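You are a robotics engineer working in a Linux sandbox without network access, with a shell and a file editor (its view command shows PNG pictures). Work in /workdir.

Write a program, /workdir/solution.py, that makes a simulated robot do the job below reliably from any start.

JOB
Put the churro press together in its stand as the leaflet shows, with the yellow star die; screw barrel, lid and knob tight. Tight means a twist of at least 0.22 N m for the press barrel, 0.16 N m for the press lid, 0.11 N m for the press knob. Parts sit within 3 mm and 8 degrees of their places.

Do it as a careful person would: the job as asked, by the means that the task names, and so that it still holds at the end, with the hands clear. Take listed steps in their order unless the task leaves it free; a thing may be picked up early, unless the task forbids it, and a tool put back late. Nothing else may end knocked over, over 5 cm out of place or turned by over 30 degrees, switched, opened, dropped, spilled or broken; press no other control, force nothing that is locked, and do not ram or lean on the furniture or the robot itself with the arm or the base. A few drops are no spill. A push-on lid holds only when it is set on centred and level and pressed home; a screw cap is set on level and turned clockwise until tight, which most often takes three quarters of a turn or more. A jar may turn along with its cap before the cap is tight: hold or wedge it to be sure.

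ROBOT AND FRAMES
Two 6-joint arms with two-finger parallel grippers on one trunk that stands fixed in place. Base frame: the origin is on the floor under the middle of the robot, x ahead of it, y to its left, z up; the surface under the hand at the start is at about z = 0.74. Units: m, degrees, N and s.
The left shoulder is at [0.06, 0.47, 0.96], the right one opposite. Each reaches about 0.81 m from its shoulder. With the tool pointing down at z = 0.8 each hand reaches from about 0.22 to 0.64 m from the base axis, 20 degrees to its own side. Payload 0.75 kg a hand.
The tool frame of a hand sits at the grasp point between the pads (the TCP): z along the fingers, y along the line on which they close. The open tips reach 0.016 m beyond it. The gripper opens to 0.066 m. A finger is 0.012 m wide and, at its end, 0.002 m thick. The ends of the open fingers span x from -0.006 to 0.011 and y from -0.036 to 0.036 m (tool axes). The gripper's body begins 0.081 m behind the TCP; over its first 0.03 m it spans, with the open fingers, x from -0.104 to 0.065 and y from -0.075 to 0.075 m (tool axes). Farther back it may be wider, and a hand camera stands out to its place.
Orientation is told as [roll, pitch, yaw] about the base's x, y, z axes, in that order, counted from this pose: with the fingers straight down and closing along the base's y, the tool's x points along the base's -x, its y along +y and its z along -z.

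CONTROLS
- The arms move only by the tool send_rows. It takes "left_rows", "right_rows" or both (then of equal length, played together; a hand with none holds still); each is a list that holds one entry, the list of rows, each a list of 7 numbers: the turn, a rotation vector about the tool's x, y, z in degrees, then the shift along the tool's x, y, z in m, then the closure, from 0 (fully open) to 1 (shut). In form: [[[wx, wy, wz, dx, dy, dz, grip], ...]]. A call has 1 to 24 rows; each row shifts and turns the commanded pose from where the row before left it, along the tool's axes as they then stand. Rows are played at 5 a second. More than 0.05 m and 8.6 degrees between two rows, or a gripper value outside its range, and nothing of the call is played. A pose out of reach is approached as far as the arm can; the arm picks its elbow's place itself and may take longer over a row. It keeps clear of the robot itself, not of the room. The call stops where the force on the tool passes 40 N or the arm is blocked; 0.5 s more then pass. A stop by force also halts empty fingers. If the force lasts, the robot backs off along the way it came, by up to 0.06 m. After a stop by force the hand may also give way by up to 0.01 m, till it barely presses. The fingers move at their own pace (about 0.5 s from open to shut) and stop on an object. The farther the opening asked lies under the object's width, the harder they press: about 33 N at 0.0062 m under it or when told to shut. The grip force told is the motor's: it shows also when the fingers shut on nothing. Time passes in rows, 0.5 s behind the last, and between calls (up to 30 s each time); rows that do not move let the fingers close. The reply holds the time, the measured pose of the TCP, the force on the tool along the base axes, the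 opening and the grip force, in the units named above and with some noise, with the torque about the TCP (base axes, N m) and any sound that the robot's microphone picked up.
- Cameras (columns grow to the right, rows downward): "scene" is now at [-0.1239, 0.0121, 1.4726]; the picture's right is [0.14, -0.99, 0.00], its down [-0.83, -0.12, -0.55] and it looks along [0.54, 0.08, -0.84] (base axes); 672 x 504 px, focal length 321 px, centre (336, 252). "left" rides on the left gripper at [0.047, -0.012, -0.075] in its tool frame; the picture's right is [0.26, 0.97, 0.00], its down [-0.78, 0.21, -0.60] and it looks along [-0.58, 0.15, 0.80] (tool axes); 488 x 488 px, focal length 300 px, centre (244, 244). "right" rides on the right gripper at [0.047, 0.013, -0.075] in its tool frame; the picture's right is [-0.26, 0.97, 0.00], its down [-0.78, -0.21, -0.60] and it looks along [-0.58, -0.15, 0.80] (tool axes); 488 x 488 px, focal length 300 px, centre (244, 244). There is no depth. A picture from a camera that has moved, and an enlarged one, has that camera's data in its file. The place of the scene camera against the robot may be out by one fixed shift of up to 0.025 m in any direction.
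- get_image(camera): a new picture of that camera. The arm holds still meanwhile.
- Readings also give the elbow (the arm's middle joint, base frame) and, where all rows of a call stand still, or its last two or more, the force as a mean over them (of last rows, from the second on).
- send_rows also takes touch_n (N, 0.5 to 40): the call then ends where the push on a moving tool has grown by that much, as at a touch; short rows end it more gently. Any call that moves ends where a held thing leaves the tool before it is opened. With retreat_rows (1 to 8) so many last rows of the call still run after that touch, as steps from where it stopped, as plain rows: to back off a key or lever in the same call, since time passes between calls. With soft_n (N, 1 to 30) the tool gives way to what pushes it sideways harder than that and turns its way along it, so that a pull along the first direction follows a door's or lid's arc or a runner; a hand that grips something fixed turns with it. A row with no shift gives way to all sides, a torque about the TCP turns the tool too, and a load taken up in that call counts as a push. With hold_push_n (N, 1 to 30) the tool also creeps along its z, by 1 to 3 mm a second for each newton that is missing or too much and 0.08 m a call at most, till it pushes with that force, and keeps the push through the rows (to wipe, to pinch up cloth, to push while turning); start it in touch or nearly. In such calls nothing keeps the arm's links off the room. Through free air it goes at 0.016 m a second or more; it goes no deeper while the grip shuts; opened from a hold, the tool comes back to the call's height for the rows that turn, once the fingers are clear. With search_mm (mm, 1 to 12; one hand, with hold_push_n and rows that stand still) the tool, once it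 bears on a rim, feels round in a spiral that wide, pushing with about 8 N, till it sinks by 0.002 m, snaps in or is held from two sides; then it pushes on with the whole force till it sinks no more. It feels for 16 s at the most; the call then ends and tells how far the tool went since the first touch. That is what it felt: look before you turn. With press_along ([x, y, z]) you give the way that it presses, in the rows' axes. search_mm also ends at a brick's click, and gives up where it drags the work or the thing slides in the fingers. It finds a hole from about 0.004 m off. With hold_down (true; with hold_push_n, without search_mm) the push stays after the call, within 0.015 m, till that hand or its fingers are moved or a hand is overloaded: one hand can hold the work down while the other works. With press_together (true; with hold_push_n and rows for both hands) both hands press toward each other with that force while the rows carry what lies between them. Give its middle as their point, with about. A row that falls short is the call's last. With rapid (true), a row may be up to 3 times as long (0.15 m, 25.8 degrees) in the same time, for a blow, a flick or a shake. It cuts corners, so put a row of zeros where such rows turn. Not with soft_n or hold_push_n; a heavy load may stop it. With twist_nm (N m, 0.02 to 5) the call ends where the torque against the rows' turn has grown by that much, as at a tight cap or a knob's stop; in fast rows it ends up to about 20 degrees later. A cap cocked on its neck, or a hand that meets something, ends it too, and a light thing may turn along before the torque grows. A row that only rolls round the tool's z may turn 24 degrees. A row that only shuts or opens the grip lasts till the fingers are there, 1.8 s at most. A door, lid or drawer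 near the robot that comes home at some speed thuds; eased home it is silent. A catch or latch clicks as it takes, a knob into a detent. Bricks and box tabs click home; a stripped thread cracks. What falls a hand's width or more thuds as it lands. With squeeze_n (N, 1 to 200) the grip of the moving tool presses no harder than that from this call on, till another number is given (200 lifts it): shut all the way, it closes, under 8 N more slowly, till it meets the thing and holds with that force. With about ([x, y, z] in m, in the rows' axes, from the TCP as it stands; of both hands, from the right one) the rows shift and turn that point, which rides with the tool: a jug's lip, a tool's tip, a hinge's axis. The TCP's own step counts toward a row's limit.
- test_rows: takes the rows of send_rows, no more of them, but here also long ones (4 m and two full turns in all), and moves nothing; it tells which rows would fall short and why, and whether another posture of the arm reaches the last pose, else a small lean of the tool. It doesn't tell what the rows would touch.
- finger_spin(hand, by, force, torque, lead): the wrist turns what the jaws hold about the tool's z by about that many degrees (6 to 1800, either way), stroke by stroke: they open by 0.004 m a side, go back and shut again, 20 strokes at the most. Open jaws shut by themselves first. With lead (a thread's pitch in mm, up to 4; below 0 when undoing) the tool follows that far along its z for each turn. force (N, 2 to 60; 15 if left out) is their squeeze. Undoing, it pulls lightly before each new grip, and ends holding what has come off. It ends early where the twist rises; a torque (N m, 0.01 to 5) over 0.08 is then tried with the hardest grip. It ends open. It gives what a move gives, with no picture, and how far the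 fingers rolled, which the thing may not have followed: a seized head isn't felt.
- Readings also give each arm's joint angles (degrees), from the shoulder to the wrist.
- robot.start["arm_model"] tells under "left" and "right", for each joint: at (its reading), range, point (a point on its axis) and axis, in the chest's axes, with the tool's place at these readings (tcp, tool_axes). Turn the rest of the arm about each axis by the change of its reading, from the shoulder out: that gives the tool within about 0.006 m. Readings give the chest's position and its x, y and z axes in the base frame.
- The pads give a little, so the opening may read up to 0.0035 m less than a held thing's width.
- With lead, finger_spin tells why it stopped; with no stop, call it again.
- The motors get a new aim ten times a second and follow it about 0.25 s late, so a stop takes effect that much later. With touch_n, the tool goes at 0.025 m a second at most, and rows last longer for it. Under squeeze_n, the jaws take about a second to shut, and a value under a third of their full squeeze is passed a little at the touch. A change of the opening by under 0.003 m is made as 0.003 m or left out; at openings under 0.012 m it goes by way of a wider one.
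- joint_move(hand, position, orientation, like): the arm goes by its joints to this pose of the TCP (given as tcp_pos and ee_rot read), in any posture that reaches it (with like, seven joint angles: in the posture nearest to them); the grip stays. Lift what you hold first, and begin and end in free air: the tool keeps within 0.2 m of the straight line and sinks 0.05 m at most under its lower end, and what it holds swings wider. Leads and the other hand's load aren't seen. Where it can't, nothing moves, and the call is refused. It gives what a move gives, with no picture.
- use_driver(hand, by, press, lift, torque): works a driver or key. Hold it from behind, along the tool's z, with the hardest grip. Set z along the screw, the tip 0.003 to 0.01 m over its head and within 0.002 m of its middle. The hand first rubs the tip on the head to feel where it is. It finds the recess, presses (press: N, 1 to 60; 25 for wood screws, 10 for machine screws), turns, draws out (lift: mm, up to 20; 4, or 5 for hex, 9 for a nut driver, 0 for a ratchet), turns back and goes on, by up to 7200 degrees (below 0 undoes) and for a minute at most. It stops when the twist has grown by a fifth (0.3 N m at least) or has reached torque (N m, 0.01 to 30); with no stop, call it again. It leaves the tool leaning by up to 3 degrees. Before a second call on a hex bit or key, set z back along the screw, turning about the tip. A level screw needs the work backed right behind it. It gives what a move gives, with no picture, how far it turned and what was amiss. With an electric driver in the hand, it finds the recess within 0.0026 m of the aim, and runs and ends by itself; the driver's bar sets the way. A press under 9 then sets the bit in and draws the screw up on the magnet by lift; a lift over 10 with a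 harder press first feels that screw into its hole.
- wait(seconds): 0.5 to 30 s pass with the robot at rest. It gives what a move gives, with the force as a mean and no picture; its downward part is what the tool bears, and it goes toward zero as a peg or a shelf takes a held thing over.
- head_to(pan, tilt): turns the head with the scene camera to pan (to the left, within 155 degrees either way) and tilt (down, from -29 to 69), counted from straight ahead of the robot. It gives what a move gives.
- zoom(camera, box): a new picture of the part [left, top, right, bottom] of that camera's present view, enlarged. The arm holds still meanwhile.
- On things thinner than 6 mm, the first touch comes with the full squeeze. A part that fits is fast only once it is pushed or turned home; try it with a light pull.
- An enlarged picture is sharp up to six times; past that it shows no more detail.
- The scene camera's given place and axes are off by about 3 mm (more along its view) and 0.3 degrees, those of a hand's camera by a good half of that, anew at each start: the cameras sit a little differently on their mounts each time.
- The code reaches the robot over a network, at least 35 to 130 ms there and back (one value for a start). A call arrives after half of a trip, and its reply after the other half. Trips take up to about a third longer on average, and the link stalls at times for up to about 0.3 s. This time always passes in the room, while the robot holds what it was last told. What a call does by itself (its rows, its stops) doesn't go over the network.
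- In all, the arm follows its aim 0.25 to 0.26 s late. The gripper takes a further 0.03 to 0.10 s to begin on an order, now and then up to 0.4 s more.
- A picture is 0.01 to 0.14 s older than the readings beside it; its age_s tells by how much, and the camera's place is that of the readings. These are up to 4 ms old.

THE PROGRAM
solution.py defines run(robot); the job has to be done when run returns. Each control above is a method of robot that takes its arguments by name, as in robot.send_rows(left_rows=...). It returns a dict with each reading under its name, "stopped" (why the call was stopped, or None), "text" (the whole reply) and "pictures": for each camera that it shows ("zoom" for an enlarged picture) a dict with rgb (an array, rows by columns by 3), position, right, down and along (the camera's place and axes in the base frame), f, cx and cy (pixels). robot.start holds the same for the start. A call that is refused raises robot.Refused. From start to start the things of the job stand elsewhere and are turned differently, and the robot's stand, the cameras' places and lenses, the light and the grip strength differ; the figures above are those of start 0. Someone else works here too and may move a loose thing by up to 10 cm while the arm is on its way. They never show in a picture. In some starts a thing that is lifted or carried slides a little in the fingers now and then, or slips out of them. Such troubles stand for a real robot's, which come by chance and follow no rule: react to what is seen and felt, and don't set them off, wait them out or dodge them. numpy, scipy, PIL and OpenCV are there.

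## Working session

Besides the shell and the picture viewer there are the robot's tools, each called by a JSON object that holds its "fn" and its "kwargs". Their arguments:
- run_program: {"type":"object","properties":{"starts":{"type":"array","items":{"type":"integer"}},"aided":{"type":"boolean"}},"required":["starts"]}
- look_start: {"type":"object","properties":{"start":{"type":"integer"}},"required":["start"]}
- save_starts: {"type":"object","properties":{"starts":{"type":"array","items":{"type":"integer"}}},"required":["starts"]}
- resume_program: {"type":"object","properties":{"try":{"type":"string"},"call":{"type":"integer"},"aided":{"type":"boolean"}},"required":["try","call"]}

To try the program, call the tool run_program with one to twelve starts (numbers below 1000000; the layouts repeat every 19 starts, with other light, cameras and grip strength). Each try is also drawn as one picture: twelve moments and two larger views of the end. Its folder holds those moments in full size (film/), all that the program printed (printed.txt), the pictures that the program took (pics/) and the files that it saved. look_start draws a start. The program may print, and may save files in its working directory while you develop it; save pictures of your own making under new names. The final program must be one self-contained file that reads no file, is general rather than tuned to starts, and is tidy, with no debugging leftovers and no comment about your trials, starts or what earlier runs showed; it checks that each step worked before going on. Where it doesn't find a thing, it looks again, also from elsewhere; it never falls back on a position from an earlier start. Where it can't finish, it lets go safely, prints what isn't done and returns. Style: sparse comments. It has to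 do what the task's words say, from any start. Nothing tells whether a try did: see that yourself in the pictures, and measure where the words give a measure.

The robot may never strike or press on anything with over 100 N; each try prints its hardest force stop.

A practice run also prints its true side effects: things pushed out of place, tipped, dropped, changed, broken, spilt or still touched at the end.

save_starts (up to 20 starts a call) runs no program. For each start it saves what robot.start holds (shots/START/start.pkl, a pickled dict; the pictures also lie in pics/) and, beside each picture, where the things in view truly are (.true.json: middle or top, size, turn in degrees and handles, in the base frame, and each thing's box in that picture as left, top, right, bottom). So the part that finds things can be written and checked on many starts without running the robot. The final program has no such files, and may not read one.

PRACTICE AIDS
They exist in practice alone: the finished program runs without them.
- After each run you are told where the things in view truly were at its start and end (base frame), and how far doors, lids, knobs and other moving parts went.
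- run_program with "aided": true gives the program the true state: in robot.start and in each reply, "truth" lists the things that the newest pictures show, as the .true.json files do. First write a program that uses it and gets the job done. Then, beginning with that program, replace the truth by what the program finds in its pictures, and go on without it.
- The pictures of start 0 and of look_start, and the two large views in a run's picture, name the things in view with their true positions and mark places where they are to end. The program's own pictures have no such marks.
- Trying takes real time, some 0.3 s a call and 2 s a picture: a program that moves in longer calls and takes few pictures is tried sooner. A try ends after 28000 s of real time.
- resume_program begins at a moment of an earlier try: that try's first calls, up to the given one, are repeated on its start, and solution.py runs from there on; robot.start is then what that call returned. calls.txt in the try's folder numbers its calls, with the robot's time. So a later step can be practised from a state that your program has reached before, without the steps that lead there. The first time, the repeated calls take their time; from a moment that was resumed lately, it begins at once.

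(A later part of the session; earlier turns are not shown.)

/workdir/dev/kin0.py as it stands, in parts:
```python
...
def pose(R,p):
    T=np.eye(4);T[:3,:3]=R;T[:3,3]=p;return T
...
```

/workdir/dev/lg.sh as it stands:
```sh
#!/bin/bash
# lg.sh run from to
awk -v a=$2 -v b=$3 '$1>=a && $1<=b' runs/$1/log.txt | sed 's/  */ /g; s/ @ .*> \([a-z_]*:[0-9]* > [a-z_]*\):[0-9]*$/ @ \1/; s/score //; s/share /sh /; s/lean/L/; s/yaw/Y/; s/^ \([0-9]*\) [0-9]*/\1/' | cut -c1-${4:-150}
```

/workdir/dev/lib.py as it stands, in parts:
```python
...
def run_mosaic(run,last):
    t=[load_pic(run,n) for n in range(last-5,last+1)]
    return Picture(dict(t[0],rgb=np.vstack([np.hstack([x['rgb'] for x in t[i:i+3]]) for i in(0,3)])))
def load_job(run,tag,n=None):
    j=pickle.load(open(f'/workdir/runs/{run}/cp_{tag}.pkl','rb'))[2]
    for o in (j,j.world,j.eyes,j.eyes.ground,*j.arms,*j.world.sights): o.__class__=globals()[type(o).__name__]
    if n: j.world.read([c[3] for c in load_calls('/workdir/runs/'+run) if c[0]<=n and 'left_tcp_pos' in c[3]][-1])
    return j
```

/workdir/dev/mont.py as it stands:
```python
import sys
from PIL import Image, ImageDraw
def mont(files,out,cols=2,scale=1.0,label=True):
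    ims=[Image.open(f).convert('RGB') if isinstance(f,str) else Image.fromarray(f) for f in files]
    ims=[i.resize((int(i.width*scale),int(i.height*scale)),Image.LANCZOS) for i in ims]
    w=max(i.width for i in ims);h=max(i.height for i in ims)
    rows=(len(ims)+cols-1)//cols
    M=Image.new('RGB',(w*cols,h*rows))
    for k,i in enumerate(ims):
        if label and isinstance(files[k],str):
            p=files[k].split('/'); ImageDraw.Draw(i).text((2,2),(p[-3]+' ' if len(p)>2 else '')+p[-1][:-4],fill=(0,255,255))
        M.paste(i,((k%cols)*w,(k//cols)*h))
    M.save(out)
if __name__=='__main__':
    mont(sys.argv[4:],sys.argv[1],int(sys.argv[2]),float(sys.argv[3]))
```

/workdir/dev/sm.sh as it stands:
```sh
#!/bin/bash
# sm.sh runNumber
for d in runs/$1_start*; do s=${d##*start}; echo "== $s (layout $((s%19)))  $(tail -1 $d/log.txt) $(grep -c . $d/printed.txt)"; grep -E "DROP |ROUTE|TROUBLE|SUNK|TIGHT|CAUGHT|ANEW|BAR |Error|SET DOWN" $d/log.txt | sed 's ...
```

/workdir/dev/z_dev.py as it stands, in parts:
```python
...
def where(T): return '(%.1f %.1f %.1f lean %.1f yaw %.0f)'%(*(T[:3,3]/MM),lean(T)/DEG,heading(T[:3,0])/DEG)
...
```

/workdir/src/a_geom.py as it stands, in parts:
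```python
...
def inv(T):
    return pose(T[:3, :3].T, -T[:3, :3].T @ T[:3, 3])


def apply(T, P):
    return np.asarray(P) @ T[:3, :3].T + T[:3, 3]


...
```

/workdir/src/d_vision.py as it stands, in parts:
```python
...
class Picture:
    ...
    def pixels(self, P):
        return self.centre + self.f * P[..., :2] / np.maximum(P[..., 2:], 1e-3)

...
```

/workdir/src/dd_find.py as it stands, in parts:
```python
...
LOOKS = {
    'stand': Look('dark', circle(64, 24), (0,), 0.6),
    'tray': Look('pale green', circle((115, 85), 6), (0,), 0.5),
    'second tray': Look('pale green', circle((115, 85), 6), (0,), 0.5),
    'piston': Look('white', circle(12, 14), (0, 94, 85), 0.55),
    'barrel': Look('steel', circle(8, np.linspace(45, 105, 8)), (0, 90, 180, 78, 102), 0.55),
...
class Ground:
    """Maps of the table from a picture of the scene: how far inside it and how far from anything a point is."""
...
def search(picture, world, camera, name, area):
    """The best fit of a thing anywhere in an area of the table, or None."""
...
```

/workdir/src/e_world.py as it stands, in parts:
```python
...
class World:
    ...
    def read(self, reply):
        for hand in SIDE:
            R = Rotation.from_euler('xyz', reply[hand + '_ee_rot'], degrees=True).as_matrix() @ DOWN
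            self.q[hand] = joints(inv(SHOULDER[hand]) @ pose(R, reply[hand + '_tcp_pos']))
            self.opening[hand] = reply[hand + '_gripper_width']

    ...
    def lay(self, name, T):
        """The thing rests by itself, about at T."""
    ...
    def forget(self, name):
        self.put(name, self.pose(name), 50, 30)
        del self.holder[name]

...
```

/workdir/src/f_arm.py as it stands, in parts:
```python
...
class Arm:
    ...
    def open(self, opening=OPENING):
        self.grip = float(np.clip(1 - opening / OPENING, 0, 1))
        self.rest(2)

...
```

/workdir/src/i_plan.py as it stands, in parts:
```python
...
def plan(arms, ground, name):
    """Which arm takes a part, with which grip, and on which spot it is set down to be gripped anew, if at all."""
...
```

```bash
cd /workdir && export OPENBLAS_NUM_THREADS=1 && grep -E "FIND seal|PLAN seal|PICK seal|STAND" runs/036_start139/log.txt runs/031_start101/log.txt | cut -c1-190; python3 - <<'E'
exec(open('/workdir/dev/lib.py').read())
j=load_job('036_start139','prepare');w=j.world
for n in w.holder: print(n,where(w.pose(n)))
E
dev/sm.sh 044 | cut -c1-700
```

```text
runs/036_start139/log.txt:  13    11 FIND seal scene 0.92 (484.7 319.9 747.9 lean 0.4 yaw 0) TRUE@13 [0.483, 0.33, 0.756] y-90 t0
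runs/036_start139/log.txt:  72   173 STAND (524.7 52.2 740.0 lean 0.0 yaw 96) TRUE@72 [0.519, 0.055, 0.765] y96 t0
runs/036_start139/log.txt: 104   221 STAND (454.6 54.1 740.0 lean 0.0 yaw 97) TRUE@104 [0.449, 0.056, 0.765] y97 t0
runs/036_start139/log.txt: 139   269 STAND (289.5 71.6 740.0 lean 0.0 yaw 98) TRUE@139 [0.283, 0.073, 0.765] y98 t0
runs/036_start139/log.txt: 253   403 PLAN seal left tilt 0 cost 0.8 (direct 0.8, first 0.4 last 0.4) 0
runs/036_start139/log.txt: 256   413 PICK seal (490.5 328.8 753.1 lean 0.2 yaw -0) TRUE@256 [0.483, 0.332, 0.756] y-91 t0
runs/031_start101/log.txt:  13    11 FIND seal scene 0.94 (483.3 348.4 748.8 lean 0.5 yaw -0) TRUE@13 [0.483, 0.33, 0.756] y-90 t0
runs/031_start101/log.txt:  69   149 STAND (524.3 55.8 740.0 lean 0.0 yaw 96) TRUE@69 [0.519, 0.055, 0.765] y96 t0
runs/031_start101/log.txt:  99   189 STAND (453.8 57.3 740.0 lean 0.0 yaw 97) TRUE@99 [0.448, 0.056, 0.765] y97 t0
runs/031_start101/log.txt: 136   237 STAND (286.0 75.7 740.0 lean 0.0 yaw 99) TRUE@136 [0.28, 0.074, 0.765] y99 t0
runs/031_start101/log.txt: 154   253 STAND (285.9 75.7 740.0 lean 0.0 yaw 99) TRUE@154 [0.28, 0.074, 0.765] y99 t0
runs/031_start101/log.txt: 269   375 PLAN seal left tilt 0 cost 0.8 (direct 0.8, first 0.4 last 0.4) 0
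runs/031_start101/log.txt: 272   382 PICK seal (490.0 333.2 753.1 lean 0.4 yaw 0) TRUE@272 [0.484, 0.332, 0.756] y-91 t0
stand (524.7 52.2 740.0 lean 0.0 yaw 96)
tray (444.1 277.8 740.0 lean 0.0 yaw 90)
second tray (440.5 -197.1 740.0 lean 0.0 yaw 87)
piston (506.6 -371.4 745.3 lean 1.1 yaw 0)
barrel (497.4 -115.4 744.2 lean 0.1 yaw -0)
ring (481.9 246.5 745.4 lean 0.0 yaw 68)
lid (471.6 -217.6 746.6 lean 0.3 yaw 0)
die (333.1 309.6 740.8 lean 7.7 yaw 0)
seal (494.8 329.9 748.0 lean 0.5 yaw 0)
bar (393.5 -154.4 746.1 lean 0.1 yaw 87)
green die (399.5 197.9 748.9 lean 0.0 yaw 0)
white die (400.3 357.9 748.4 lean 0.1 yaw 0)
knob (487.4 327.9 742.5 lean 0.7 yaw 0)
piston holder (485.8 -284.4 746.1 lean 0.0 yaw 0)
die holder (396.7 276.1 749.9 lean 0.0 yaw -0)
== 153 (layout 1)  1447  2178 END cpu 338 5
186 ring -0.0;239 die 2.3;288 seal 0.8;341 relay;382 relay;425 barrel -3.4;526 TIGHT barrel;553 DROP piston 0.24;556 !! the right arm was stopped @follow>play;605 relay;623 !! something is in the way of the right hand @take_hold>seize;671 relay;747 piston -3.0;792 relay;860 lid 0.1;951 TIGHT lid;1011 bar -0.4;1041 DROP knob 0.88;1044 !! the right arm was stopped @follow>play;1092 relay;1144 knob -0.2;1148 CAUGHT True;1344 !! the left arm was stopped @press>play;1388 TIGHT knob;1399 BAR askew -62.3;1421 BAR askew 12.6;1444 BAR askew 0.3;
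== 154 (layout 2)  1391  1809 END cpu 169 6
184 ring 0.2;235 die 0.2;283 seal 1.0;337 barrel 0.1;424 TIGHT barrel;451 DROP piston 0.32;454 !! the right arm was stopped @follow>play;482 !! something is in the way of the right hand @take_hold>seize;498 !! the piston is not where it was @pick>hover;546 piston 127.2;566 piston 127.3;587 piston 127.5;606 piston 127.5;628 piston 127.3;650 piston 127.5;672 piston 127.1;673 !! the piston does not go into its place @ mount:1955 > insert:1773;692 relay;769 piston -3.2;798 DROP lid 0.32;801 !! the right arm was stopped @follow>play;884 lid 0.3;1008 TIGHT lid;1072 bar -2.8;1127 knob -0.2;1131 CAUGHT True;1333 TIGHT knob;1345 BAR askew -84.4;1367 BAR askew 9.4;1387 BAR askew 0.3;
== 157 (layout 5)  1182  1588 END cpu 152 4
82 !! the ring is not where it was @pick>hover;136 ring 0.1;187 die -0.1;212 DROP seal 0.48;215 !! the left arm was stopped @follow>play;262 seal 1.2;312 barrel -3.2;421 TIGHT barrel;495 piston -3.9;541 relay;613 lid -0.3;723 TIGHT lid;749 DROP bar 0.32;752 !! the left arm was stopped @follow>play;815 bar -3.1;861 relay;915 knob -0.2;919 CAUGHT True;1117 TIGHT knob;1128 BAR askew -50.7;1153 BAR askew 12.2;1175 BAR askew 0.8;
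== 159 (layout 7)  1667  2519 END cpu 509 7
30 !! the stand is not where it was @ prepare:1582 > calibrate:1337;160 ring 0.0;215 die 0.8;263 seal 0.9;320 relay;374 relay;426 relay;465 relay;512 barrel 0.4;608 TIGHT barrel;634 DROP piston 0.46;637 !! the right arm was stopped @follow>play;710 !! the piston is nowhere to be seen @locate>hunt;761 !! the piston is not where it was @pick>hover;778 !! no arm can bring the piston @fetch>plan;906 piston -2.9;952 relay;996 relay;1071 lid 0.3;1167 TIGHT lid;1192 DROP bar 0.40;1195 !! the right arm was stopped @follow>play;1255 bar -0.4;1300 relay;1309 ROUTE relaxed 0.6 0.4;1324 ROUTE relaxed 0.6 0.4;1343 relay;1392 knob -0.2;1396 CAUGHT True;1604 TIGHT knob;1615 BAR askew -79.6;1638 BAR askew 1
== 160 (layout 8)  1392  1942 END cpu 209 5
186 ring 0.2;241 die 0.4;293 seal 0.6;323 DROP barrel 0.70;326 !! the right arm was stopped @follow>play;370 relay;414 barrel -2.7;514 TIGHT barrel;542 DROP piston 0.69;545 !! the right arm was stopped @follow>play;595 relay;671 piston -3.0;716 relay;724 ROUTE relaxed 0.6 0;778 lid 0.2;872 TIGHT lid;937 bar -3.4;983 relay;1035 knob -0.5;1039 CAUGHT True;1237 !! the left arm was stopped @press>play;1286 !! the left arm was stopped @press>play;1335 TIGHT knob;1346 BAR askew 45.9;1367 BAR askew 4.6;1389 BAR askew -0.3;
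== 161 (layout 9)  1242  1749 END cpu 247 3
146 ring 0.5;199 die 1.0;248 seal 0.8;280 DROP barrel 0.35;283 !! the right arm was stopped @follow>play;329 relay;377 barrel -4.5;487 TIGHT barrel;569 piston -3.3;602 DROP lid 0.37;605 !! the right arm was stopped @follow>play;648 relay;718 lid -0.2;818 TIGHT lid;881 bar -0.3;930 relay;930 ROUTE relaxed 0.6 0;939 ROUTE relaxed 0.6 0.4;955 ROUTE relaxed 0.6 0;979 knob -0.0;983 CAUGHT True;1179 TIGHT knob;1190 BAR askew -49.7;1214 BAR askew 13.3;1235 BAR askew 0.4;
== 162 (layout 10)   729  1110 END cpu 196 9
134 ring -0.2;161 DROP die 0.70;164 !! the left arm was stopped @follow>play;214 die 0.0;240 DROP seal 0.84;243 !! the left arm was stopped @follow>play;313 !! the seal is nowhere to be seen @locate>hunt;384 !! the seal is nowhere to be seen @locate>hunt;451 !! the seal is nowhere to be seen @locate>hunt;520 !! the seal is nowhere to be seen @locate>hunt;587 !! the seal is nowhere to be seen @locate>hunt;655 !! the seal is nowhere to be seen @locate>hunt;726 !! the seal is nowhere to be seen @locate>hunt;
== 163 (layout 11)  1053  1578 END cpu 356 10
156 DROP ring 0.63;159 !! the left arm was stopped @follow>play;216 ring 0.1;264 die -0.1;310 seal 1.8;357 relay;402 barrel 0.0;497 TIGHT barrel;578 piston -2.7;625 relay;695 lid 0.6;795 TIGHT lid;822 DROP bar 0.83;825 !! the right arm was stopped @follow>play;892 bar -2.8;906 !! no arm can bring the knob @fetch>plan;914 !! no arm can bring the knob @fetch>plan;973 !! no arm can bring the knob @fetch>plan;989 !! no arm can bring the knob @fetch>plan;1003 !! no arm can bring the knob @fetch>plan;1019 !! no arm can bring the knob @fetch>plan;1035 !! no arm can bring the knob @fetch>plan;1051 !! no arm can bring the knob @fetch>plan;
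== 164 (layout 12)  1139  1585 END cpu 136 4
149 ring -0.1;177 DROP die 0.46;180 !! the left arm was stopped @follow>play;230 die -0.0;274 seal 1.1;305 DROP barrel 0.29;308 !! the right arm was stopped @follow>play;359 barrel -3.2;457 TIGHT barrel;534 piston -3.2;611 lid -0.4;706 TIGHT lid;734 !! the right arm was stopped @follow>play;798 bar -2.7;855 knob -0.4;859 CAUGHT True;1080 TIGHT knob;1091 BAR askew -15.5;1115 BAR askew 16.4;1135 BAR askew 0.3;
== 167 (layout 15)  1300  1843 END cpu 192 5
184 ring 0.4;211 DROP die 0.64;214 !! the left arm was stopped @follow>play;236 !! the die is out of reach @fetch>pick;282 relay;332 die 1.3;385 seal -0.6;433 relay;483 barrel -2.9;579 TIGHT barrel;661 piston -2.7;690 DROP lid 0.28;693 !! the right arm was stopped @follow>play;758 lid 24.0;806 lid -0.1;897 TIGHT lid;962 bar -3.8;979 !! the knob is not where it was @pick>hover;1026 knob -0.2;1030 CAUGHT True;1239 TIGHT knob;1250 BAR askew 69.1;1274 BAR askew 7.3;1296 BAR askew -0.2;
== 168 (layout 16)  1367  1887 END cpu 255 3
161 DROP ring 0.84;164 !! the left arm was stopped @follow>play;220 relay;260 relay;308 ring -0.1;363 die 0.8;389 DROP seal 0.84;392 !! the left arm was stopped @follow>play;444 seal 0.8;497 relay;543 barrel -0.2;637 TIGHT barrel;718 piston -3.0;766 relay;836 lid -0.1;932 TIGHT lid;996 bar -0.4;1048 relay;1097 knob 0.3;1101 CAUGHT True;1306 TIGHT knob;1317 BAR askew -60.8;1339 BAR askew 12.1;1361 BAR askew -0.1;
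== 169 (layout 17)  1427  2035 END cpu 283 5
151 ring 0.1;204 die 0.4;232 !! the left arm was stopped @follow>play;286 seal 0.8;315 DROP barrel 0.54;318 !! the right arm was stopped @follow>play;363 relay;412 barrel -0.7;503 TIGHT barrel;563 relay;634 piston -2.8;684 relay;753 lid 0.0;845 TIGHT lid;871 DROP bar 0.75;874 !! the left arm was stopped @follow>play;925 relay;966 relay;1023 bar -2.7;1066 relay;1120 knob -0.4;1124 CAUGHT True;1322 !! the left arm was stopped @roll>play;1368 TIGHT knob;1379 BAR askew 71.4;1401 BAR askew 7.6;1424 BAR askew -0.5;
```

```bash
cd /workdir && dev/lg.sh 044_start160 1222 1250 170; echo; dev/lg.sh 044_start160 1278 1290 170; echo;  dev/lg.sh 044_start160 1322 1335 170
```

```text
1222 1731 CLOSED knob 28.3 26.7 [-0.10 0.05 0.71 0.00 0.13 0.24]
1224 1733 screw knob 2195 twist -0.17 lag 1.01 (2.9 2.8 238.2 L 0.2 Y -90) [0.1, -2.4, 7.4]
1226 1735 screw knob 2200 twist -0.10 lag 1.01 (2.6 2.6 238.2 L 0.1 Y -95) [7.7, -14.8, 19.5]
1228 1738 screw knob 2205 twist -0.14 lag 1.01 (3.0 2.7 238.2 L 0.2 Y -100) [6.6, -11.4, 19.7]
1230 1740 screw knob 2210 twist -0.16 lag 1.15 (3.3 3.1 238.2 L 0.2 Y -105) [5.1, -11.0, 20.8]
1232 1742 screw knob 2215 twist -0.22 lag 1.21 (3.3 3.1 238.1 L 0.1 Y -110) [6.3, -10.3, 24.8]
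1234 1744 screw knob 2219 twist -0.18 lag 0.83 (3.2 3.3 238.3 L 0.2 Y -114) [2.9, -6.6, 22.8]
1235 1745 screw knob 2223 twist -0.20 lag 1.06 (3.3 3.3 238.3 L 0.2 Y -118) [3.6, -6.4, 21.5]
1236 1747 STOP left stopped in row 4 (left hand): the force on the tool passed its limit at 40 N (the readings are from after the stop); the commanded pose is now the mea
1237 1748 regained [0. 0.97 0.35 0. 0. 0. ]
1237 1748 TROUBLE the left arm was stopped @ press:1132 > play
1247 1765 travel left [ 4. -22. 108. 0. 94. 4.] miss [-0.42 0.32 -0.31 0.3 -0.03 -0.4 ]
1248 1766 travel right [ -5. -21. 108. 0. 94. -4.] miss [ 0.01 0.82 -0.66 0.16 0.36 0.72]

1279 1800 screw knob 2247 twist -0.19 lag 0.84 (3.0 1.9 238.0 L 1.6 Y -142) [1.7, -4.4, 16.9]
1281 1802 screw knob 2251 twist -0.19 lag 0.96 (3.6 2.6 237.9 L 1.5 Y -146) [0.2, -0.6, 18.5]
1283 1805 screw knob 2255 twist -0.18 lag 0.70 (3.3 3.1 237.8 L 1.4 Y -150) [4.5, -11.4, 28.5]
1284 1805 screw knob 2260 twist -0.15 lag 0.89 (3.2 3.1 237.8 L 1.5 Y -155) [4.1, -9.3, 26.0]
1285 1807 STOP left stopped in row 4 (left hand): the force on the tool passed its limit at 40 N (the readings are from after the stop); the commanded pose is now the mea
1286 1808 regained [0. 0.97 0.35 0. 0. 0. ]
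1286 1808 TROUBLE the left arm was stopped @ press:1132 > play

1323 1854 screw knob 2280 twist -0.19 lag 0.97 (2.4 1.6 237.7 L 1.4 Y -175) [5.0, -10.2, 18.3]
1325 1856 screw knob 2285 twist -0.17 lag 0.89 (2.8 1.7 237.6 L 1.5 Y -180) [8.0, -12.6, 23.2]
1327 1859 screw knob 2290 twist -0.18 lag 0.79 (2.8 1.9 237.6 L 1.6 Y 175) [2.5, -6.9, 21.2]
1329 1861 screw knob 2295 twist -0.19 lag 1.18 (2.9 2.1 237.5 L 1.6 Y 171) [8.9, -14.5, 30.0]
1330 1862 screw knob 2300 twist -0.25 lag 1.31 (2.9 2.1 237.5 L 1.6 Y 166) [6.5, -11.1, 27.2]
1331 1862 screw knob 2304 twist -0.23 lag 1.28 (2.9 2.1 237.5 L 1.7 Y 162) [7.0, -11.9, 29.3]
1335 1868 TIGHT knob idle 0.06
```

```bash
cd /workdir && dev/lg.sh 044_start164 728 740 220; echo; dev/lg.sh 044_start169 226 236 220; echo; dev/lg.sh 044_start169 1312 1326 200;  echo; dev/lg.sh 044_start153 1336 1348 200
```

```text
728 lower [ 0.05 0.55 -1.55 0.24 0.22 0.20] pushed 0.0 [-11.6, -6.6, 5.4]
729 lower [ 0.21 0.32 0.66 0.26 0.23 0.21] pushed 0.0 [-12.2, -6.5, 6.2]
730 CLOSED bar 20.9 28.8 [ 0.42 -0.18 0.66 0.26 0.22 0.21]
732 see bar right 0.74 sh 0.54 chi 1.4 [ 0.06 0.96 -0.33 0.09 -0.08 -0.21] (436.0 -204.1 779.5 L 0.5 Y 90)
732 in hand bar 20.9 (42.1 0.2 -30.8 L 14.7 Y 0) TRUE@732 [0.436, -0.21, 0.788] y-90 t0
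733 STOP right stopped in row 7 (right hand): the held thing left the tool; the commanded pose is now the measured one right joints allow a turn about the tool's z of: [220.0, -130.0] | stopped in row 7 (right hand): the
734 regained [-0.01 0.92 0.37 0. -0.01 -0.01]
734 TROUBLE the right arm was stopped @ follow:1007 > play
740 travel right [ -4. -22. 109. -0. 93. -5.] miss [ 0.27 0.12 0.04 -0.19 -0.27 0.16]

226 lower [ 0.62 -0.36 -0.86 0.14 -0.32 -0.36] pushed 0.0 [1.1, -0.7, 5.3]
227 lower [ 0.62 -0.65 0.84 0.14 -0.32 -0.35] pushed 0.0 [0.4, -1.1, 5.4]
228 CLOSED seal 2.7 7.7 [ 0.72 -0.76 1.13 0.04 -0.32 -0.35]
230 see seal left 0.99 sh 0.56 chi 2.4 [-3.48 0.20 -0.38 -1.07 -0.38 0.00] (531.0 429.3 789.4 L 1.1 Y -0)
230 in hand seal 2.7 (-2.9 -18.7 -16.3 L 1.1 Y -0) TRUE@230 [0.527, 0.431, 0.792] y-100 t1
231 STOP left stopped in row 13 (left hand): the held thing left the tool; the commanded pose is now the measured one left joints allow a turn about the tool's z of: [180.0, -160.0] | stopped in row 13 (left hand): the h
232 regained [0. 0.94 0.35 0. 0. 0. ]
232 TROUBLE the left arm was stopped @ follow:1007 > play

1312 1895 screw knob 2212 twist -0.06 lag 0.44 (-0.3 -0.5 237.8 L 0.2 Y -123) [4.3, -4.8, 21.8]
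1313 1896 screw knob 2217 twist -0.14 lag 0.63 (-0.2 -0.4 237.8 L 0.3 Y -128) [7.9, -8.5, 26.1]
1314 1897 screw knob 2222 twist -0.15 lag 0.59 (-0.3 -0.5 237.8 L 0.2 Y -133) [8.3, -8.0, 23.5]
1316 1899 screw knob 2227 twist -0.12 lag 0.94 (0.1 -0.5 237.8 L 0.3 Y -138) [4.1, -4.7, 25.2]
1318 1901 screw knob 2232 twist -0.16 lag 1.00 (0.2 -0.4 237.8 L 0.4 Y -143) [3.4, -3.2, 25.2]
1320 1903 screw knob 2236 twist -0.23 lag 1.06 (0.4 -0.6 237.6 L 0.4 Y -147) [-1.2, -0.1, 26.5]
1321 1904 STOP left stopped in row 1 (left hand): the force on the tool passed its limit at 40 N (the readings are from after the stop); the commanded pose is now the measured one left joints allow a 
1322 1905 regained [ 0.01 0.89 0.37 -0. -0.01 -0.19]
1322 1905 TROUBLE the left arm was stopped @ roll:1138 > play

1337 2032 screw knob 2196 twist -0.14 lag 1.21 (1.1 0.4 237.8 L 0.2 Y -166) [2.8, -4.1, 19.9]
1338 2032 screw knob 2201 twist -0.19 lag 1.20 (1.1 0.4 237.8 L 0.2 Y -171) [1.9, -2.4, 18.3]
1340 2035 screw knob 2205 twist -0.20 lag 1.14 (1.9 0.7 237.8 L 0.2 Y -175) [0.2, 0.2, 19.4]
1342 2037 screw knob 2209 twist -0.21 lag 1.14 (2.0 0.8 237.8 L 0.3 Y -179) [0.1, -0.3, 20.4]
1343 2038 STOP left stopped in row 4 (left hand): the force on the tool passed its limit at 40 N (the readings are from after the stop); the commanded pose is now the measured one left joints allow a 
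1344 2039 regained [0. 0.96 0.35 0. 0. 0. ]
1344 2039 TROUBLE the left arm was stopped @ press:1132 > play
```

```bash
cd /workdir && cat dev/w4.py; python3 dev/w4.py knob 044_start153 044_start154 044_start157 044_start159 044_start160 044_start161 044_start164 044_start167 044_start168 044_start169 2>&1 | cut -c1-220; cat runs/044_start160/printed.txt
```

```text
import glob,re,sys,numpy as np
part=sys.argv[1]
for d in sorted(sum([glob.glob('/workdir/runs/%s_start*'%r) for r in sys.argv[2:]],[])):
    L=[l for l in open(d+'/log.txt') if ' screw '+part in l]
    if not L: continue
    A=np.array([[float(x) for x in re.findall(r'screw \w+ (\S+) twist (\S+) lag (\S+).*, (\S+)\]',l)[0]] for l in L])
    end={'knob':2100,'lid':1020,'barrel':1020}[part]
    fine=A[(A[:,0]<end+60)&(A[:,0]>end+10)];idle=np.median(A[A[:,0]<end+30],0)
    print(d.split('/')[-1][:3],d.split('start')[-1],'end %d'%A[-1,0],'idle %.2f/%.2f'%(-idle[1],-fine[:,1].mean()),'n',(A[:,0]>end+80).sum(),'load',' '.join('%2.0f'%(100*(idle[1]-a)) for a in A[-9:,1]),'| lag',' '.join('%2.0f'%(17.45*(a-fine[:,2].mean())) for a in A[-5:,2]),'Fz %.0f'%A[-5:,3].mean())
Trying again: the right arm was stopped.
Trying again: the right arm was stopped.
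Trying again: the left arm was stopped.
Trying again: the left arm was stopped.
The press is assembled.
```

```bash
cd /workdir && python3 dev/w4.py knob 031 036 044 2>&1 | cut -c1-220; python3 dev/w4.py lid 044;  python3 dev/w4.py barrel 044
```

```text
031 101 end 2227 idle 0.05/0.05 n 10 load  6  8 12  7 10 16 15 18 20 | lag  8 11 10  8 11 Fz 21
031 106 end 2262 idle 0.02/0.01 n 17 load  4  8  8  8 15 17 11 15 20 | lag  7 11  9 10 10 Fz 18
031 113 end 2197 idle 0.06/0.05 n 4 load -4  2 -2  8 12 18 14 18 15 | lag  5 10  6  6 13 Fz 26
031 114 end 2242 idle 0.04/0.07 n 13 load 15 11 14 17 15 12 20 18 23 | lag  4  1 10  5  6 Fz 26
031 116 end 2281 idle 0.05/0.07 n 21 load  6  9 14 14  9  9 20 15 21 | lag 10  5  8 11  9 Fz 24
031 117 end 2258 idle 0.06/0.03 n 16 load  6  9  9  5 14 12 11 20 16 | lag  3  2  6 10  6 Fz 22
031 124 end 2198 idle 0.06/0.06 n 4 load -3  4  2  5  7 10 21 19 22 | lag  4  6 15 15 18 Fz 27
031 130 end 2233 idle 0.06/0.03 n 12 load  6  7 11  7 15 13 16 17 17 | lag 14 13 16 16 16 Fz 26
036 133 end 2216 idle 0.05/0.06 n 8 load  5  3 12  7 13 12 15 19 23 | lag  9 10 19 13 15 Fz 26
036 135 end 2346 idle 0.05/0.05 n 34 load  9  6 11 13 13 12 11 15 19 | lag 13  8  7  8 11 Fz 25
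036 137 end 2220 idle 0.05/0.06 n 9 load 10 17 15 17 13 16 20 24 19 | lag 10 14 16 15 13 Fz 26
036 139 end 2238 idle 0.05/0.06 n 12 load  8  9  9 11 18 15 13 13 20 | lag 12 12 12  6 19 Fz 23
036 140 end 2222 idle 0.03/0.02 n 9 load  5  9  3  4 13 13 21 16 14 | lag  6  9  6  8 11 Fz 14
036 141 end 2211 idle 0.04/0.05 n 7 load  1  5  3  7 13 14 19 19 16 | lag  5  7  7  5  8 Fz 25
044 153 end 2230 idle 0.06/0.05 n 12 load  8 13 14 15 13 15 13 19 14 | lag  5 10  6  9  8 Fz 24
044 154 end 2255 idle 0.05/0.05 n 16 load  6  8 11  6  8 14 17 17 16 | lag  8  9 14 12  8 Fz 24
044 157 end 2219 idle 0.04/0.03 n 9 load 14 11 14 17 14 14 18 15 13 | lag 15 12 14  9 14 Fz 28
044 159 end 2248 idle 0.04/0.05 n 15 load 13 13  7  6 17 14 13 18 21 | lag 14 12  7 11  6 Fz 24
044 160 end 2304 idle 0.04/0.04 n 26 load  9 10 10 15 13 14 15 21 19 | lag  5  3 10 12 12 Fz 26
044 161 end 2219 idle 0.06/0.07 n 9 load 12 16 20 21 16 19 13 15 11 | lag 11  5  0  5  1 Fz 25
044 164 end 2358 idle 0.08/0.06 n 36 load  5  5  8  5  8 12 20 15 14 | lag  4  7  9 10  6 Fz 12
044 167 end 2281 idle 0.06/0.07 n 21 load 10 13 13  9 13 10 18 17 14 | lag 10  9  9 11 10 Fz 26
044 168 end 2226 idle 0.06/0.06 n 10 load  5  5 11 11  8 14 16 18 22 | lag  3  6  3  6  9 Fz 16
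044 169 end 2274 idle 0.03/0.04 n 20 load 20 11 12 13 15 19 15 21 21 | lag 11 12 12  8 10 Fz 33
044 153 end 1085 idle 0.06/0.15 n 0 load 16 20 20 20 22 25 29 28 28 | lag 11  7 10  8  5 Fz 3
044 154 end 1091 idle 0.07/0.18 n 0 load 21 28 30 24 27 25 29 24 34 | lag 10  5 18  8 13 Fz 2
044 157 end 1078 idle 0.07/0.22 n 0 load 20 16 26 24 17 27 28 28 29 | lag -1  6 11  8  5 Fz 8
044 159 end 1089 idle 0.10/0.20 n 0 load 27 23 25 27 26 21 28 26 50 | lag 12  5  9 13 23 Fz 4
044 160 end 1083 idle 0.04/0.16 n 0 load 19 20 19 18 24 27 27 29 30 | lag 11 11  8 11  7 Fz 5
044 161 end 1093 idle 0.09/0.14 n 0 load 26 21 24 24 26 21 24 24 49 | lag  9 10 12 13 21 Fz 3
044 163 end 1096 idle 0.11/0.15 n 0 load 20 25 26 25 22 25 21 21 44 | lag 10  8 13  9 22 Fz 6
044 164 end 1086 idle 0.06/0.20 n 0 load 20 19 26 28 31 26 25 25 44 | lag  9  6  9  5 18 Fz 8
044 167 end 1086 idle 0.06/0.14 n 0 load 11 16 22 23 24 24 26 27 32 | lag 10 14  8 11  9 Fz 10
044 168 end 1083 idle 0.04/0.19 n 0 load 21 21 27 22 32 17 27 30 30 | lag 12  3  8 13 13 Fz 9
044 169 end 1077 idle 0.06/0.18 n 0 load -1 11  8 14 19 25 27 30 30 | lag  0 11 10 13 11 Fz 11
044 153 end 1115 idle 0.05/0.04 n 6 load 39 29 31 16 23  4 13 52 53 | lag 11 -2  9 30 30 Fz 4
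044 154 end 1093 idle 0.08/0.07 n 0 load  2 -5 -2 -5  4 22 35 35 43 | lag  0 10 21 24 26 Fz 5
044 157 end 1117 idle 0.06/0.07 n 10 load 33 25 19  5 15 24 29 47 48 | lag  9 12 21 32 33 Fz 5
044 159 end 1091 idle 0.06/0.09 n 0 load  3  5  5  7  7 13 37 43 41 | lag  2  7 26 26 26 Fz 2
044 160 end 1103 idle 0.06/0.08 n 3 load 20 24  8  5 13 24 39 31 44 | lag  5 13 28 20 30 Fz 1
044 161 end 1089 idle 0.06/0.12 n 0 load  1  7  7  6 10 27 30 41 43 | lag  2 12 13 25 20 Fz 4
044 163 end 1095 idle 0.10/0.11 n 0 load  1 -1  0  3 22 26 38 34 43 | lag 13 19 22 25 29 Fz 3
044 164 end 1104 idle 0.05/0.06 n 3 load 27 31 29 21 13 14 45 37 48 | lag  6  6 22 23 19 Fz 3
044 167 end 1100 idle 0.07/0.10 n 0 load 22 24 22  1  8 23 28 42 44 | lag  7 15 23 28 27 Fz 2
044 168 end 1097 idle 0.05/0.07 n 0 load  3  5  3  2  7  7 33 42 40 | lag  3  9 21 24 27 Fz 5
044 169 end 1085 idle 0.04/0.05 n 0 load  1  0 -1  6 18 25 32 44 44 | lag  8 23 17 35 25 Fz 7
```

```bash
cd /workdir && dev/lg.sh 044_start164 1012 1080 120 | grep -v "line up\|lower" | sed 's/screw knob //; s/ L [0-9.]* Y [-0-9]*//'
```

```text
1012 1425 2145 twist -0.06 lag 0.23 (-3.1 -2.4 238.7) [-3.2, -5.1, -0.2]
1013 1426 2150 twist -0.05 lag 0.24 (-3.1 -2.4 238.7) [-4.8, -9.9, -0.5]
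1014 1427 2155 twist -0.02 lag 0.27 (-2.9 -2.7 238.5) [7.4, 11.4, 9.2]
1015 1428 2160 twist -0.03 lag 0.07 (-2.9 -2.5 238.4) [8.1, 12.4, 13.0]
1016 1428 2165 twist -0.08 lag 0.11 (-2.7 -2.5 238.4) [7.0, 11.4, 10.9]
1017 1429 2170 twist -0.07 lag 0.30 (-3.0 -2.9 238.4) [4.9, 7.6, 8.0]
1018 1430 2175 twist -0.06 lag 0.13 (-2.8 -2.8 238.5) [-0.6, 0.1, 4.2]
1019 1431 2180 twist -0.07 lag 0.12 (-2.9 -2.8 238.5) [0.0, -0.8, 3.8]
1020 1432 2185 twist -0.11 lag 0.35 (-2.9 -2.8 238.5) [-2.7, -5.4, 1.4]
1021 1433 2190 twist -0.04 lag 0.25 (-2.9 -2.9 238.5) [0.0, -1.1, 3.3]
1022 1434 2195 twist -0.11 lag 0.35 (-3.0 -2.8 238.5) [0.0, -0.6, 2.3]
1023 1434 2200 twist -0.05 lag 0.16 (-3.0 -2.8 238.4) [0.8, -0.5, 3.1]
1024 1435 2205 twist -0.08 lag 0.16 (-3.0 -2.8 238.4) [0.5, -0.7, 4.1]
1030 1445 see knob right 0.90 sh 1.00 chi 1.0 [ 1.22 0.05 0.09 -0.33 -0.07 -0.00] (324.1 -33.6 978.0)
1030 1445 REGRIP knob (-0.7 -1.7 238.0) TRUE@1030 [0.325, -0.038, 0.991] y-40 t0
1040 1457 CLOSED knob 28.3 29.2 [ 0.11 0.17 -0.29 0.10 0.04 0.26]
1042 1459 2210 twist -0.10 lag 0.40 (-1.9 -2.8 238.0) [3.1, 4.8, 7.3]
1043 1460 2215 twist -0.06 lag 0.30 (-2.0 -2.9 238.1) [7.4, 11.2, 10.3]
1044 1461 2220 twist -0.10 lag 0.21 (-2.0 -2.9 238.1) [0.4, -0.5, 5.8]
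1045 1462 2225 twist -0.11 lag 0.40 (-2.4 -3.0 238.1) [1.0, 0.8, 6.0]
1046 1462 2230 twist -0.08 lag 0.35 (-2.9 -3.2 238.0) [14.0, 21.3, 18.0]
1047 1464 2235 twist -0.11 lag 0.17 (-3.3 -3.2 238.2) [-9.9, -17.3, -0.9]
1048 1464 2240 twist -0.05 lag 0.35 (-3.7 -3.0 238.2) [1.5, 3.0, 5.0]
1049 1465 2245 twist -0.11 lag 0.62 (-3.6 -2.8 238.1) [0.9, 1.0, 5.3]
1050 1466 2250 twist -0.06 lag 0.52 (-3.5 -2.7 238.1) [5.4, 10.4, 11.3]
1051 1467 2255 twist -0.08 lag 0.41 (-3.3 -2.5 238.1) [-0.6, -0.6, 4.4]
1052 1468 2260 twist -0.12 lag 0.54 (-3.2 -2.5 238.1) [-4.4, -7.8, -0.9]
1053 1469 2265 twist -0.07 lag 0.33 (-3.1 -2.7 238.1) [6.8, 10.8, 10.2]
1054 1470 2270 twist -0.10 lag 0.55 (-3.1 -2.7 238.0) [10.4, 17.8, 15.8]
1055 1470 2275 twist -0.15 lag 0.46 (-3.0 -2.8 238.1) [-0.2, -0.8, 3.1]
1056 1471 2280 twist -0.12 lag 0.38 (-3.0 -2.8 238.1) [1.4, 2.5, 4.4]
1057 1472 2285 twist -0.09 lag 0.50 (-3.0 -3.3 238.2) [6.5, 10.5, 10.5]
1058 1473 2290 twist -0.10 lag 0.45 (-3.0 -3.3 238.1) [1.4, 2.4, 5.2]
1059 1474 2295 twist -0.10 lag 0.64 (-3.0 -3.4 238.0) [6.4, 10.7, 9.9]
1060 1475 2300 twist -0.06 lag 0.27 (-2.9 -3.4 238.0) [7.5, 12.0, 11.2]
1061 1476 2305 twist -0.10 lag 0.39 (-2.9 -3.4 238.0) [8.1, 12.2, 11.3]
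1062 1476 2310 twist -0.12 lag 0.52 (-2.9 -3.6 238.0) [8.6, 13.0, 12.2]
1063 1477 2315 twist -0.09 lag 0.52 (-3.0 -3.6 238.0) [7.0, 12.7, 11.8]
1064 1478 2320 twist -0.13 lag 0.73 (-3.0 -3.6 238.0) [7.6, 11.2, 12.2]
1065 1479 2325 twist -0.13 lag 0.75 (-3.0 -3.7 238.0) [7.4, 10.9, 13.2]
1066 1480 2330 twist -0.16 lag 0.67 (-3.0 -3.7 238.2) [-5.0, -10.4, -0.2]
1068 1482 2335 twist -0.13 lag 0.73 (-3.1 -3.5 238.0) [7.7, 10.2, 13.5]
1070 1485 2340 twist -0.16 lag 0.49 (-3.1 -4.0 238.2) [-0.4, -4.6, 9.4]
1072 1487 2345 twist -0.20 lag 0.66 (-3.3 -4.1 238.2) [-2.7, -6.6, 9.7]
1074 1489 2350 twist -0.29 lag 0.76 (-3.1 -3.7 238.2) [-1.6, -6.2, 13.1]
1075 1490 2354 twist -0.23 lag 0.84 (-3.1 -3.8 238.2) [-3.2, -6.7, 13.6]
1076 1491 2358 twist -0.22 lag 0.64 (-3.2 -3.7 238.2) [2.4, 0.2, 16.1]
1080 1497 TIGHT knob idle 0.08
```

```bash
cd /workdir && dev/lg.sh 044_start162 240 313 170 | grep -E "FIND|cand|TROUBLE" | head -30; grep -E "^ *(25[0-9]|26[0-9]|27[0-9]) " runs/044_start162/calls.txt | cut -c1-80 | head -32
```

```text
243 TROUBLE the left arm was stopped @ follow:1007 > play
256 FIND seal scene None TRUE@256 [0.361, 0.183, 0.785] y-126 t50
261 FIND seal left None TRUE@261 [0.361, 0.183, 0.785] y-126 t50
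267 FIND seal right None TRUE@267 [0.361, 0.183, 0.785] y-126 t50
272 FIND seal right None TRUE@272 [0.361, 0.183, 0.785] y-126 t50
278 FIND seal left None TRUE@278 [0.361, 0.183, 0.785] y-126 t50
284 FIND seal left None TRUE@284 [0.361, 0.183, 0.785] y-126 t50
289 FIND seal left None TRUE@289 [0.361, 0.183, 0.785] y-126 t50
295 FIND seal right None TRUE@295 [0.361, 0.183, 0.785] y-126 t50
301 FIND seal right None TRUE@301 [0.361, 0.183, 0.785] y-126 t50
307 FIND seal left None TRUE@307 [0.361, 0.183, 0.785] y-126 t50
313 FIND seal right None TRUE@313 [0.361, 0.183, 0.785] y-126 t50
313 TROUBLE the seal is nowhere to be seen @ locate:1576 > hunt
250 417.9 s zoom
251 418.1 s zoom
252 418.2 s zoom
253 418.4 s zoom
254 418.5 s zoom
255 418.7 s zoom
256 421.7 s zoom
257 428.6 s send_rows
258 428.7 s zoom
259 428.9 s zoom
260 429.0 s zoom
261 429.1 s zoom
262 434.1 s send_rows
263 439.4 s send_rows
264 439.6 s zoom
265 439.7 s zoom
266 439.9 s zoom
267 440.0 s zoom
268 443.9 s send_rows
269 444.1 s zoom
270 444.2 s zoom
271 444.3 s zoom
272 444.5 s zoom
273 448.5 s send_rows
274 453.4 s send_rows
275 453.6 s zoom
276 453.7 s zoom
277 453.9 s zoom
278 454.0 s zoom
279 460.0 s send_rows
```

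```bash
cd /workdir && export OPENBLAS_NUM_THREADS=1 && cat > dev/v3.py <<'E'
exec(open('/workdir/dev/lib.py').read())
run='044_start162'
j=load_job(run,'mount_die',256);w=j.world
P=run_mosaic(run,256)
c=P.pixels(apply(inv(w.pose('scene')),np.array([[.35,.16,.78]])))[0].astype(int)
cv2.imwrite('v/a.png',cv2.resize(P.rgb[c[1]-150:c[1]+150,c[0]-200:c[0]+200,::-1],None,fx=1.5,fy=1.5))
w.forget('seal')
g=Ground(P,w)
for tilts in [(0,20),(0,20,45,70)]:
    LOOKS['seal']=LOOKS['seal']._replace(tilts=tilts)
    f=search(P,w,'scene','seal',g.open)
    print(tilts,f and (f.score,f.share,where(w.pose('scene')@f.T)))
if f:
    w.lay('seal',w.pose('scene')@f.T)
    try: plan(j.arms,g,'seal')
    except Trouble as e: print(e)
E
python3 dev/v3.py | tail; sed -n 1,170p src/c_shapes.py | grep -n -A22 "^SHAPES"
```

```text
162:SHAPES = model_parts()
163:SHAPES.update(model_others(SHAPES['die']))
164-SYMMETRY = {'stand': 180, 'ring': 60, 'bar': 180, 'tray': 180, 'second tray': 180}
165-TALL = ('barrel', 'piston')
166-TRAYS = ('tray', 'second tray')
167-HEAVY = ('stand', *TRAYS)
168-ROUGH = ('piston holder', 'die holder', *TRAYS)
169-
170-Traceback (most recent call last):
  File "/workdir/dev/v3.py", line 6, in <module>
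    cv2.imwrite('v/a.png',cv2.resize(P.rgb[c[1]-150:c[1]+150,c[0]-200:c[0]+200,::-1],None,fx=1.5,fy=1.5))
                          ~~~~~~~~~~^^^^^^^^^^^^^^^^^^^^^^^^^^^^^^^^^^^^^^^^^^^^^^^^^^^^^^^^^^^^^^^^^^^^
cv2.error: OpenCV(4.12.0) /io/opencv/modules/imgproc/src/resize.cpp:4208: error: (-215:Assertion failed) !ssize.empty() in function 'resize'
```

View /workdir/v/a.png

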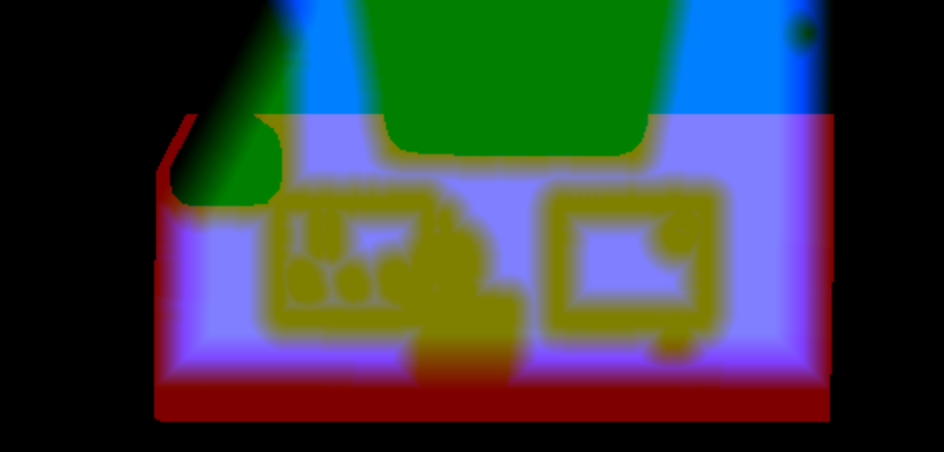

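```bash
cd /workdir && export OPENBLAS_NUM_THREADS=1 && ls runs/044_start162/pics | head -8; ls runs/044_start162/pics | wc -l; grep -cE "zoom|get_image" runs/044_start162/calls.txt; ls runs/044_start162/fit | grep survey; cat src/d_vision.py | sed -n 1,140p
```

```text
000_left.json
000_left.png
000_right.json
000_right.png
000_scene.json
000_scene.png
009_scene.json
009_scene.png
850
422
0013_survey.jpg
0088_survey.jpg
0094_survey.jpg
0147_survey.jpg
0177_survey.jpg
0227_survey.jpg
0256_survey.jpg
0323_survey.jpg
0394_survey.jpg
0461_survey.jpg
0530_survey.jpg
0598_survey.jpg
0665_survey.jpg
# ---------------------------------------------------------------- pictures

FRAME = {'scene': np.array([672, 504]), 'left': np.array([488, 488]), 'right': np.array([488, 488])}
FINGER_FACES = np.unique(ConvexHull(FINGER).equations.round(6), axis=0)
Fit = namedtuple('Fit', 'T info score share blur')

# Ranges of hue, saturation and brightness, the last against the bright parts of the picture.
COLOURS = {
    'red': [((-15, 20), (0.35, 1), (0.08, 9))],
    'yellow': [((36, 60), (0.62, 1), (0.25, 9))],
    'green': [((90, 150), (0.34, 1), (0.1, 9))],
    'pale green': [((55, 140), (0.1, 0.38), (0.35, 9))],
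    'blue': [((195, 250), (0.2, 1), (0.05, 9))],
    'white': [((-60, 300), (0, 0.36), (0.6, 9))],
    'dark': [((-60, 300), (0, 0.45), (0, 0.52))],
    'steel': [((-60, 60), (0, 0.48), (0, 9)), ((25, 45), (0, 0.6), (0, 0.75))],
    'wood': [((26, 46), (0.4, 0.74), (0.3, 9))],
}


def fingers_hide(P, eye, opening):
    """Which points the fingers hide from eye, all in the tool's frame."""
    hidden = np.zeros(len(P), bool)
    for side in (1, -1):
        A, B = (X * [1, side, 1] - [0, opening / 2, 0] for X in (P, eye))
        rate = (B - A) @ FINGER_FACES[:, :3].T + 1e-12
        t = (1.5 * MM - FINGER_FACES[:, 3] - A @ FINGER_FACES[:, :3].T) / rate
        hidden |= np.where(rate < 0, t, 0).max(1).clip(0) < np.where(rate > 0, t, 1).min(1).clip(None, 1)
    return hidden


def balls_hide(P, eye, centres, radii):
    rays, C = unit(P - eye), centres - eye
    along = np.clip(rays @ C.T, 0, norm(P - eye)[:, None])
    return (C * C).sum(1) + along * (along - 2 * rays @ C.T) < radii ** 2


def direction_bins(normals):
    return np.round(heading(normals.T) / np.pi * 12).astype(int) % 12


class Picture:
    """A picture with its edges. Poses and points are in the camera's frame."""

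    def __init__(self, data):
        self.rgb = np.asarray(data['rgb'], np.uint8)
        self.f, self.centre = data['f'], np.array([data['cx'], data['cy']]) - 0.5
        self.size, self.masks = np.array(self.rgb.shape[1::-1]), {}
        r, g, b = cv2.split(cv2.GaussianBlur(np.sqrt(self.rgb.astype(np.float32) / 255 + 0.02), (0, 0), 0.9))
        tones = cv2.merge([(r + g + b) / 3, r - g, 0.4 * (r + g) - 0.8 * b])
        self.gx, self.gy = cv2.Sobel(tones, -1, 1, 0) / 8, cv2.Sobel(tones, -1, 0, 1) / 8

    def pixels(self, P):
        return self.centre + self.f * P[..., :2] / np.maximum(P[..., 2:], 1e-3)

    def inside(self, uv, border=3):
        return ((uv > border) & (uv < self.size - 1 - border)).all(-1)

    def index(self, P):
        uv = np.clip(self.pixels(P) + 0.5, 0, self.size - 1).astype(int)
        return uv[..., 1], uv[..., 0]

    @cached_property
    def hsv(self):
        h, s, v = cv2.split(cv2.cvtColor(cv2.blur(self.rgb, (3, 3)).astype(np.float32) / 255, cv2.COLOR_RGB2HSV))
        return cv2.merge([((h + 60) % 360 - 60) * (s > 0.14), s, v / max(np.percentile(v[::4, ::4], 85), 0.55)])

    def coloured(self, colour, P):
        if colour not in self.masks:
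            self.masks[colour] = np.any([cv2.inRange(self.hsv, *zip(*ranges)) for ranges in COLOURS[colour]], 0)
        return self.masks[colour][self.index(P)]

    @cached_property
    def edge_maps(self):
        """Blurred edge strength in twelve directions."""
        xx, xy, yy = ((a * b).sum(-1) for a, b in ((self.gx, self.gx), (self.gx, self.gy), (self.gy, self.gy)))
        maps = []
        for k in range(12):
            c, s = math.cos(k * math.pi / 12), math.sin(k * math.pi / 12)
            across = np.maximum(xx * c * c + 2 * xy * c * s + yy * s * s, 0)
            e = np.maximum(np.sqrt(across) - 1.5 * np.sqrt(np.maximum(xx + yy - across, 0)) - 0.002, 0)
            maps.append(cv2.GaussianBlur(cv2.dilate(e / (e + 0.012), np.ones((5, 5))), (0, 0), 2.5))
        return np.array(maps)

    def outline(self, shape, T, hidden):
        """Visible edge points, their pixels and normals, and their share of the whole outline."""
        P, along = shape.outline(inv(T)[:3, 3])
        Q = apply(T, P)
        uv = self.pixels(Q)
        normals = unit(self.pixels(Q + 1e-4 * along @ T[:3, :3].T) - uv)[:, ::-1] * [1, -1]
        ok = self.inside(uv) & ~hidden(Q)
        return P[ok], uv[ok], normals[ok], ok.sum() / max(len(ok), 1)

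    def slide(self, shape, T, hidden, reach):
        """Moves a pose across the picture, by reach pixels at most, to where its outline fits best."""
        P, uv, normals, _ = self.outline(shape, T, hidden)
        if len(P) < 12:
            return T
        maps = np.pad(self.edge_maps, ((0, 0), (reach, reach), (reach, reach)))
        bins = direction_bins(normals)
        votes = sum(maps[k, v:v + 2 * reach + 1, u:u + 2 * reach + 1] for (u, v), k in zip(uv.round().astype(int), bins))
        v, u = np.unravel_index(votes.argmax(), votes.shape)
        return shifted(T, np.array([u - reach, v - reach, 0]) * apply(T, P)[:, 2].mean() / self.f)

    def nearest_edges(self, uv, normals, reach):
        """How far along its normal each point finds an edge, and how surely."""
        s = np.arange(-reach - 0.5, reach + 0.6, 0.5)
        line = (uv[:, None] + normals[:, None] * s[None, :, None]).astype(np.float32)
        gx, gy = (cv2.remap(g, line, None, cv2.INTER_CUBIC) for g in (self.gx, self.gy))
        nx, ny = normals[:, None, :1], normals[:, None, 1:]
        E = np.maximum(norm(gx * nx + gy * ny) - norm(gx * ny - gy * nx), 0)
        mid = E[:, 1:-1]
        peaks = ((mid >= E[:, :-2]) & (mid > E[:, 2:])) * mid / (mid + 0.03) * np.exp(-(s[1:-1] / reach) ** 2)
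        j = peaks.argmax(1) + 1
        a, b, c = (E[np.arange(len(j)), j + k] for k in (-1, 0, 1))
        away = s[j] + 0.25 * np.clip((a - c) / np.minimum(a - 2 * b + c, -1e-9), -1, 1)
        return away, (peaks.max(1) > 0) * b * b / (b * b + 0.007 ** 2)

    def fit(self, shape, T, hidden, doubt, reaches=(12, 8, 6, 4, 3, 2, 2)):
        """Pulls a pose, of covariance doubt, onto the edges near its outline."""
        first, stiffness = T, np.linalg.inv(doubt)
        for reach in reaches:
            P, uv, normals, share = self.outline(shape, T, hidden)
            if len(P) < 16:
                return Fit(T, np.zeros((6, 6)), 0.0, 0.0, MM)
            away, sure = self.nearest_edges(uv, normals, reach)
            Q = apply(T, P)
            g = np.c_[normals, -(normals * Q[:, :2]).sum(1) / Q[:, 2]] * (self.f / Q[:, 2:]) @ T[:3, :3]
            J = np.c_[g, np.cross(P, g)]
            noise = np.hypot(0.35, 0.08 * MM * self.f / Q[:, 2].mean())
            pull, d = stiffness @ offset(T, first), np.zeros(6)
            for _ in range(4):
                w = sure / (1 + ((away - J @ d) / (0.3 * reach + 0.1)) ** 2) ** 2 * min(1, 30 / len(P)) / noise ** 2
                info = (J.T * w) @ J
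                d = np.linalg.solve(info + stiffness, (J.T * w) @ away + pull)
            T = nudged(T, d)
        score = (sure * (abs(away - J @ d) < 2.5 * noise + 0.2)).mean()
        return Fit(T, info, score, share, noise * Q[:, 2].mean() / self.f / shape.size)
```

```bash
cd /workdir && export OPENBLAS_NUM_THREADS=1 && sed -i 's/run_mosaic(run,256)/run_mosaic(run,255)/' dev/v3.py && python3 dev/v3.py | tail
```

```text
(0, 20) None
(0, 20, 45, 70) None
```

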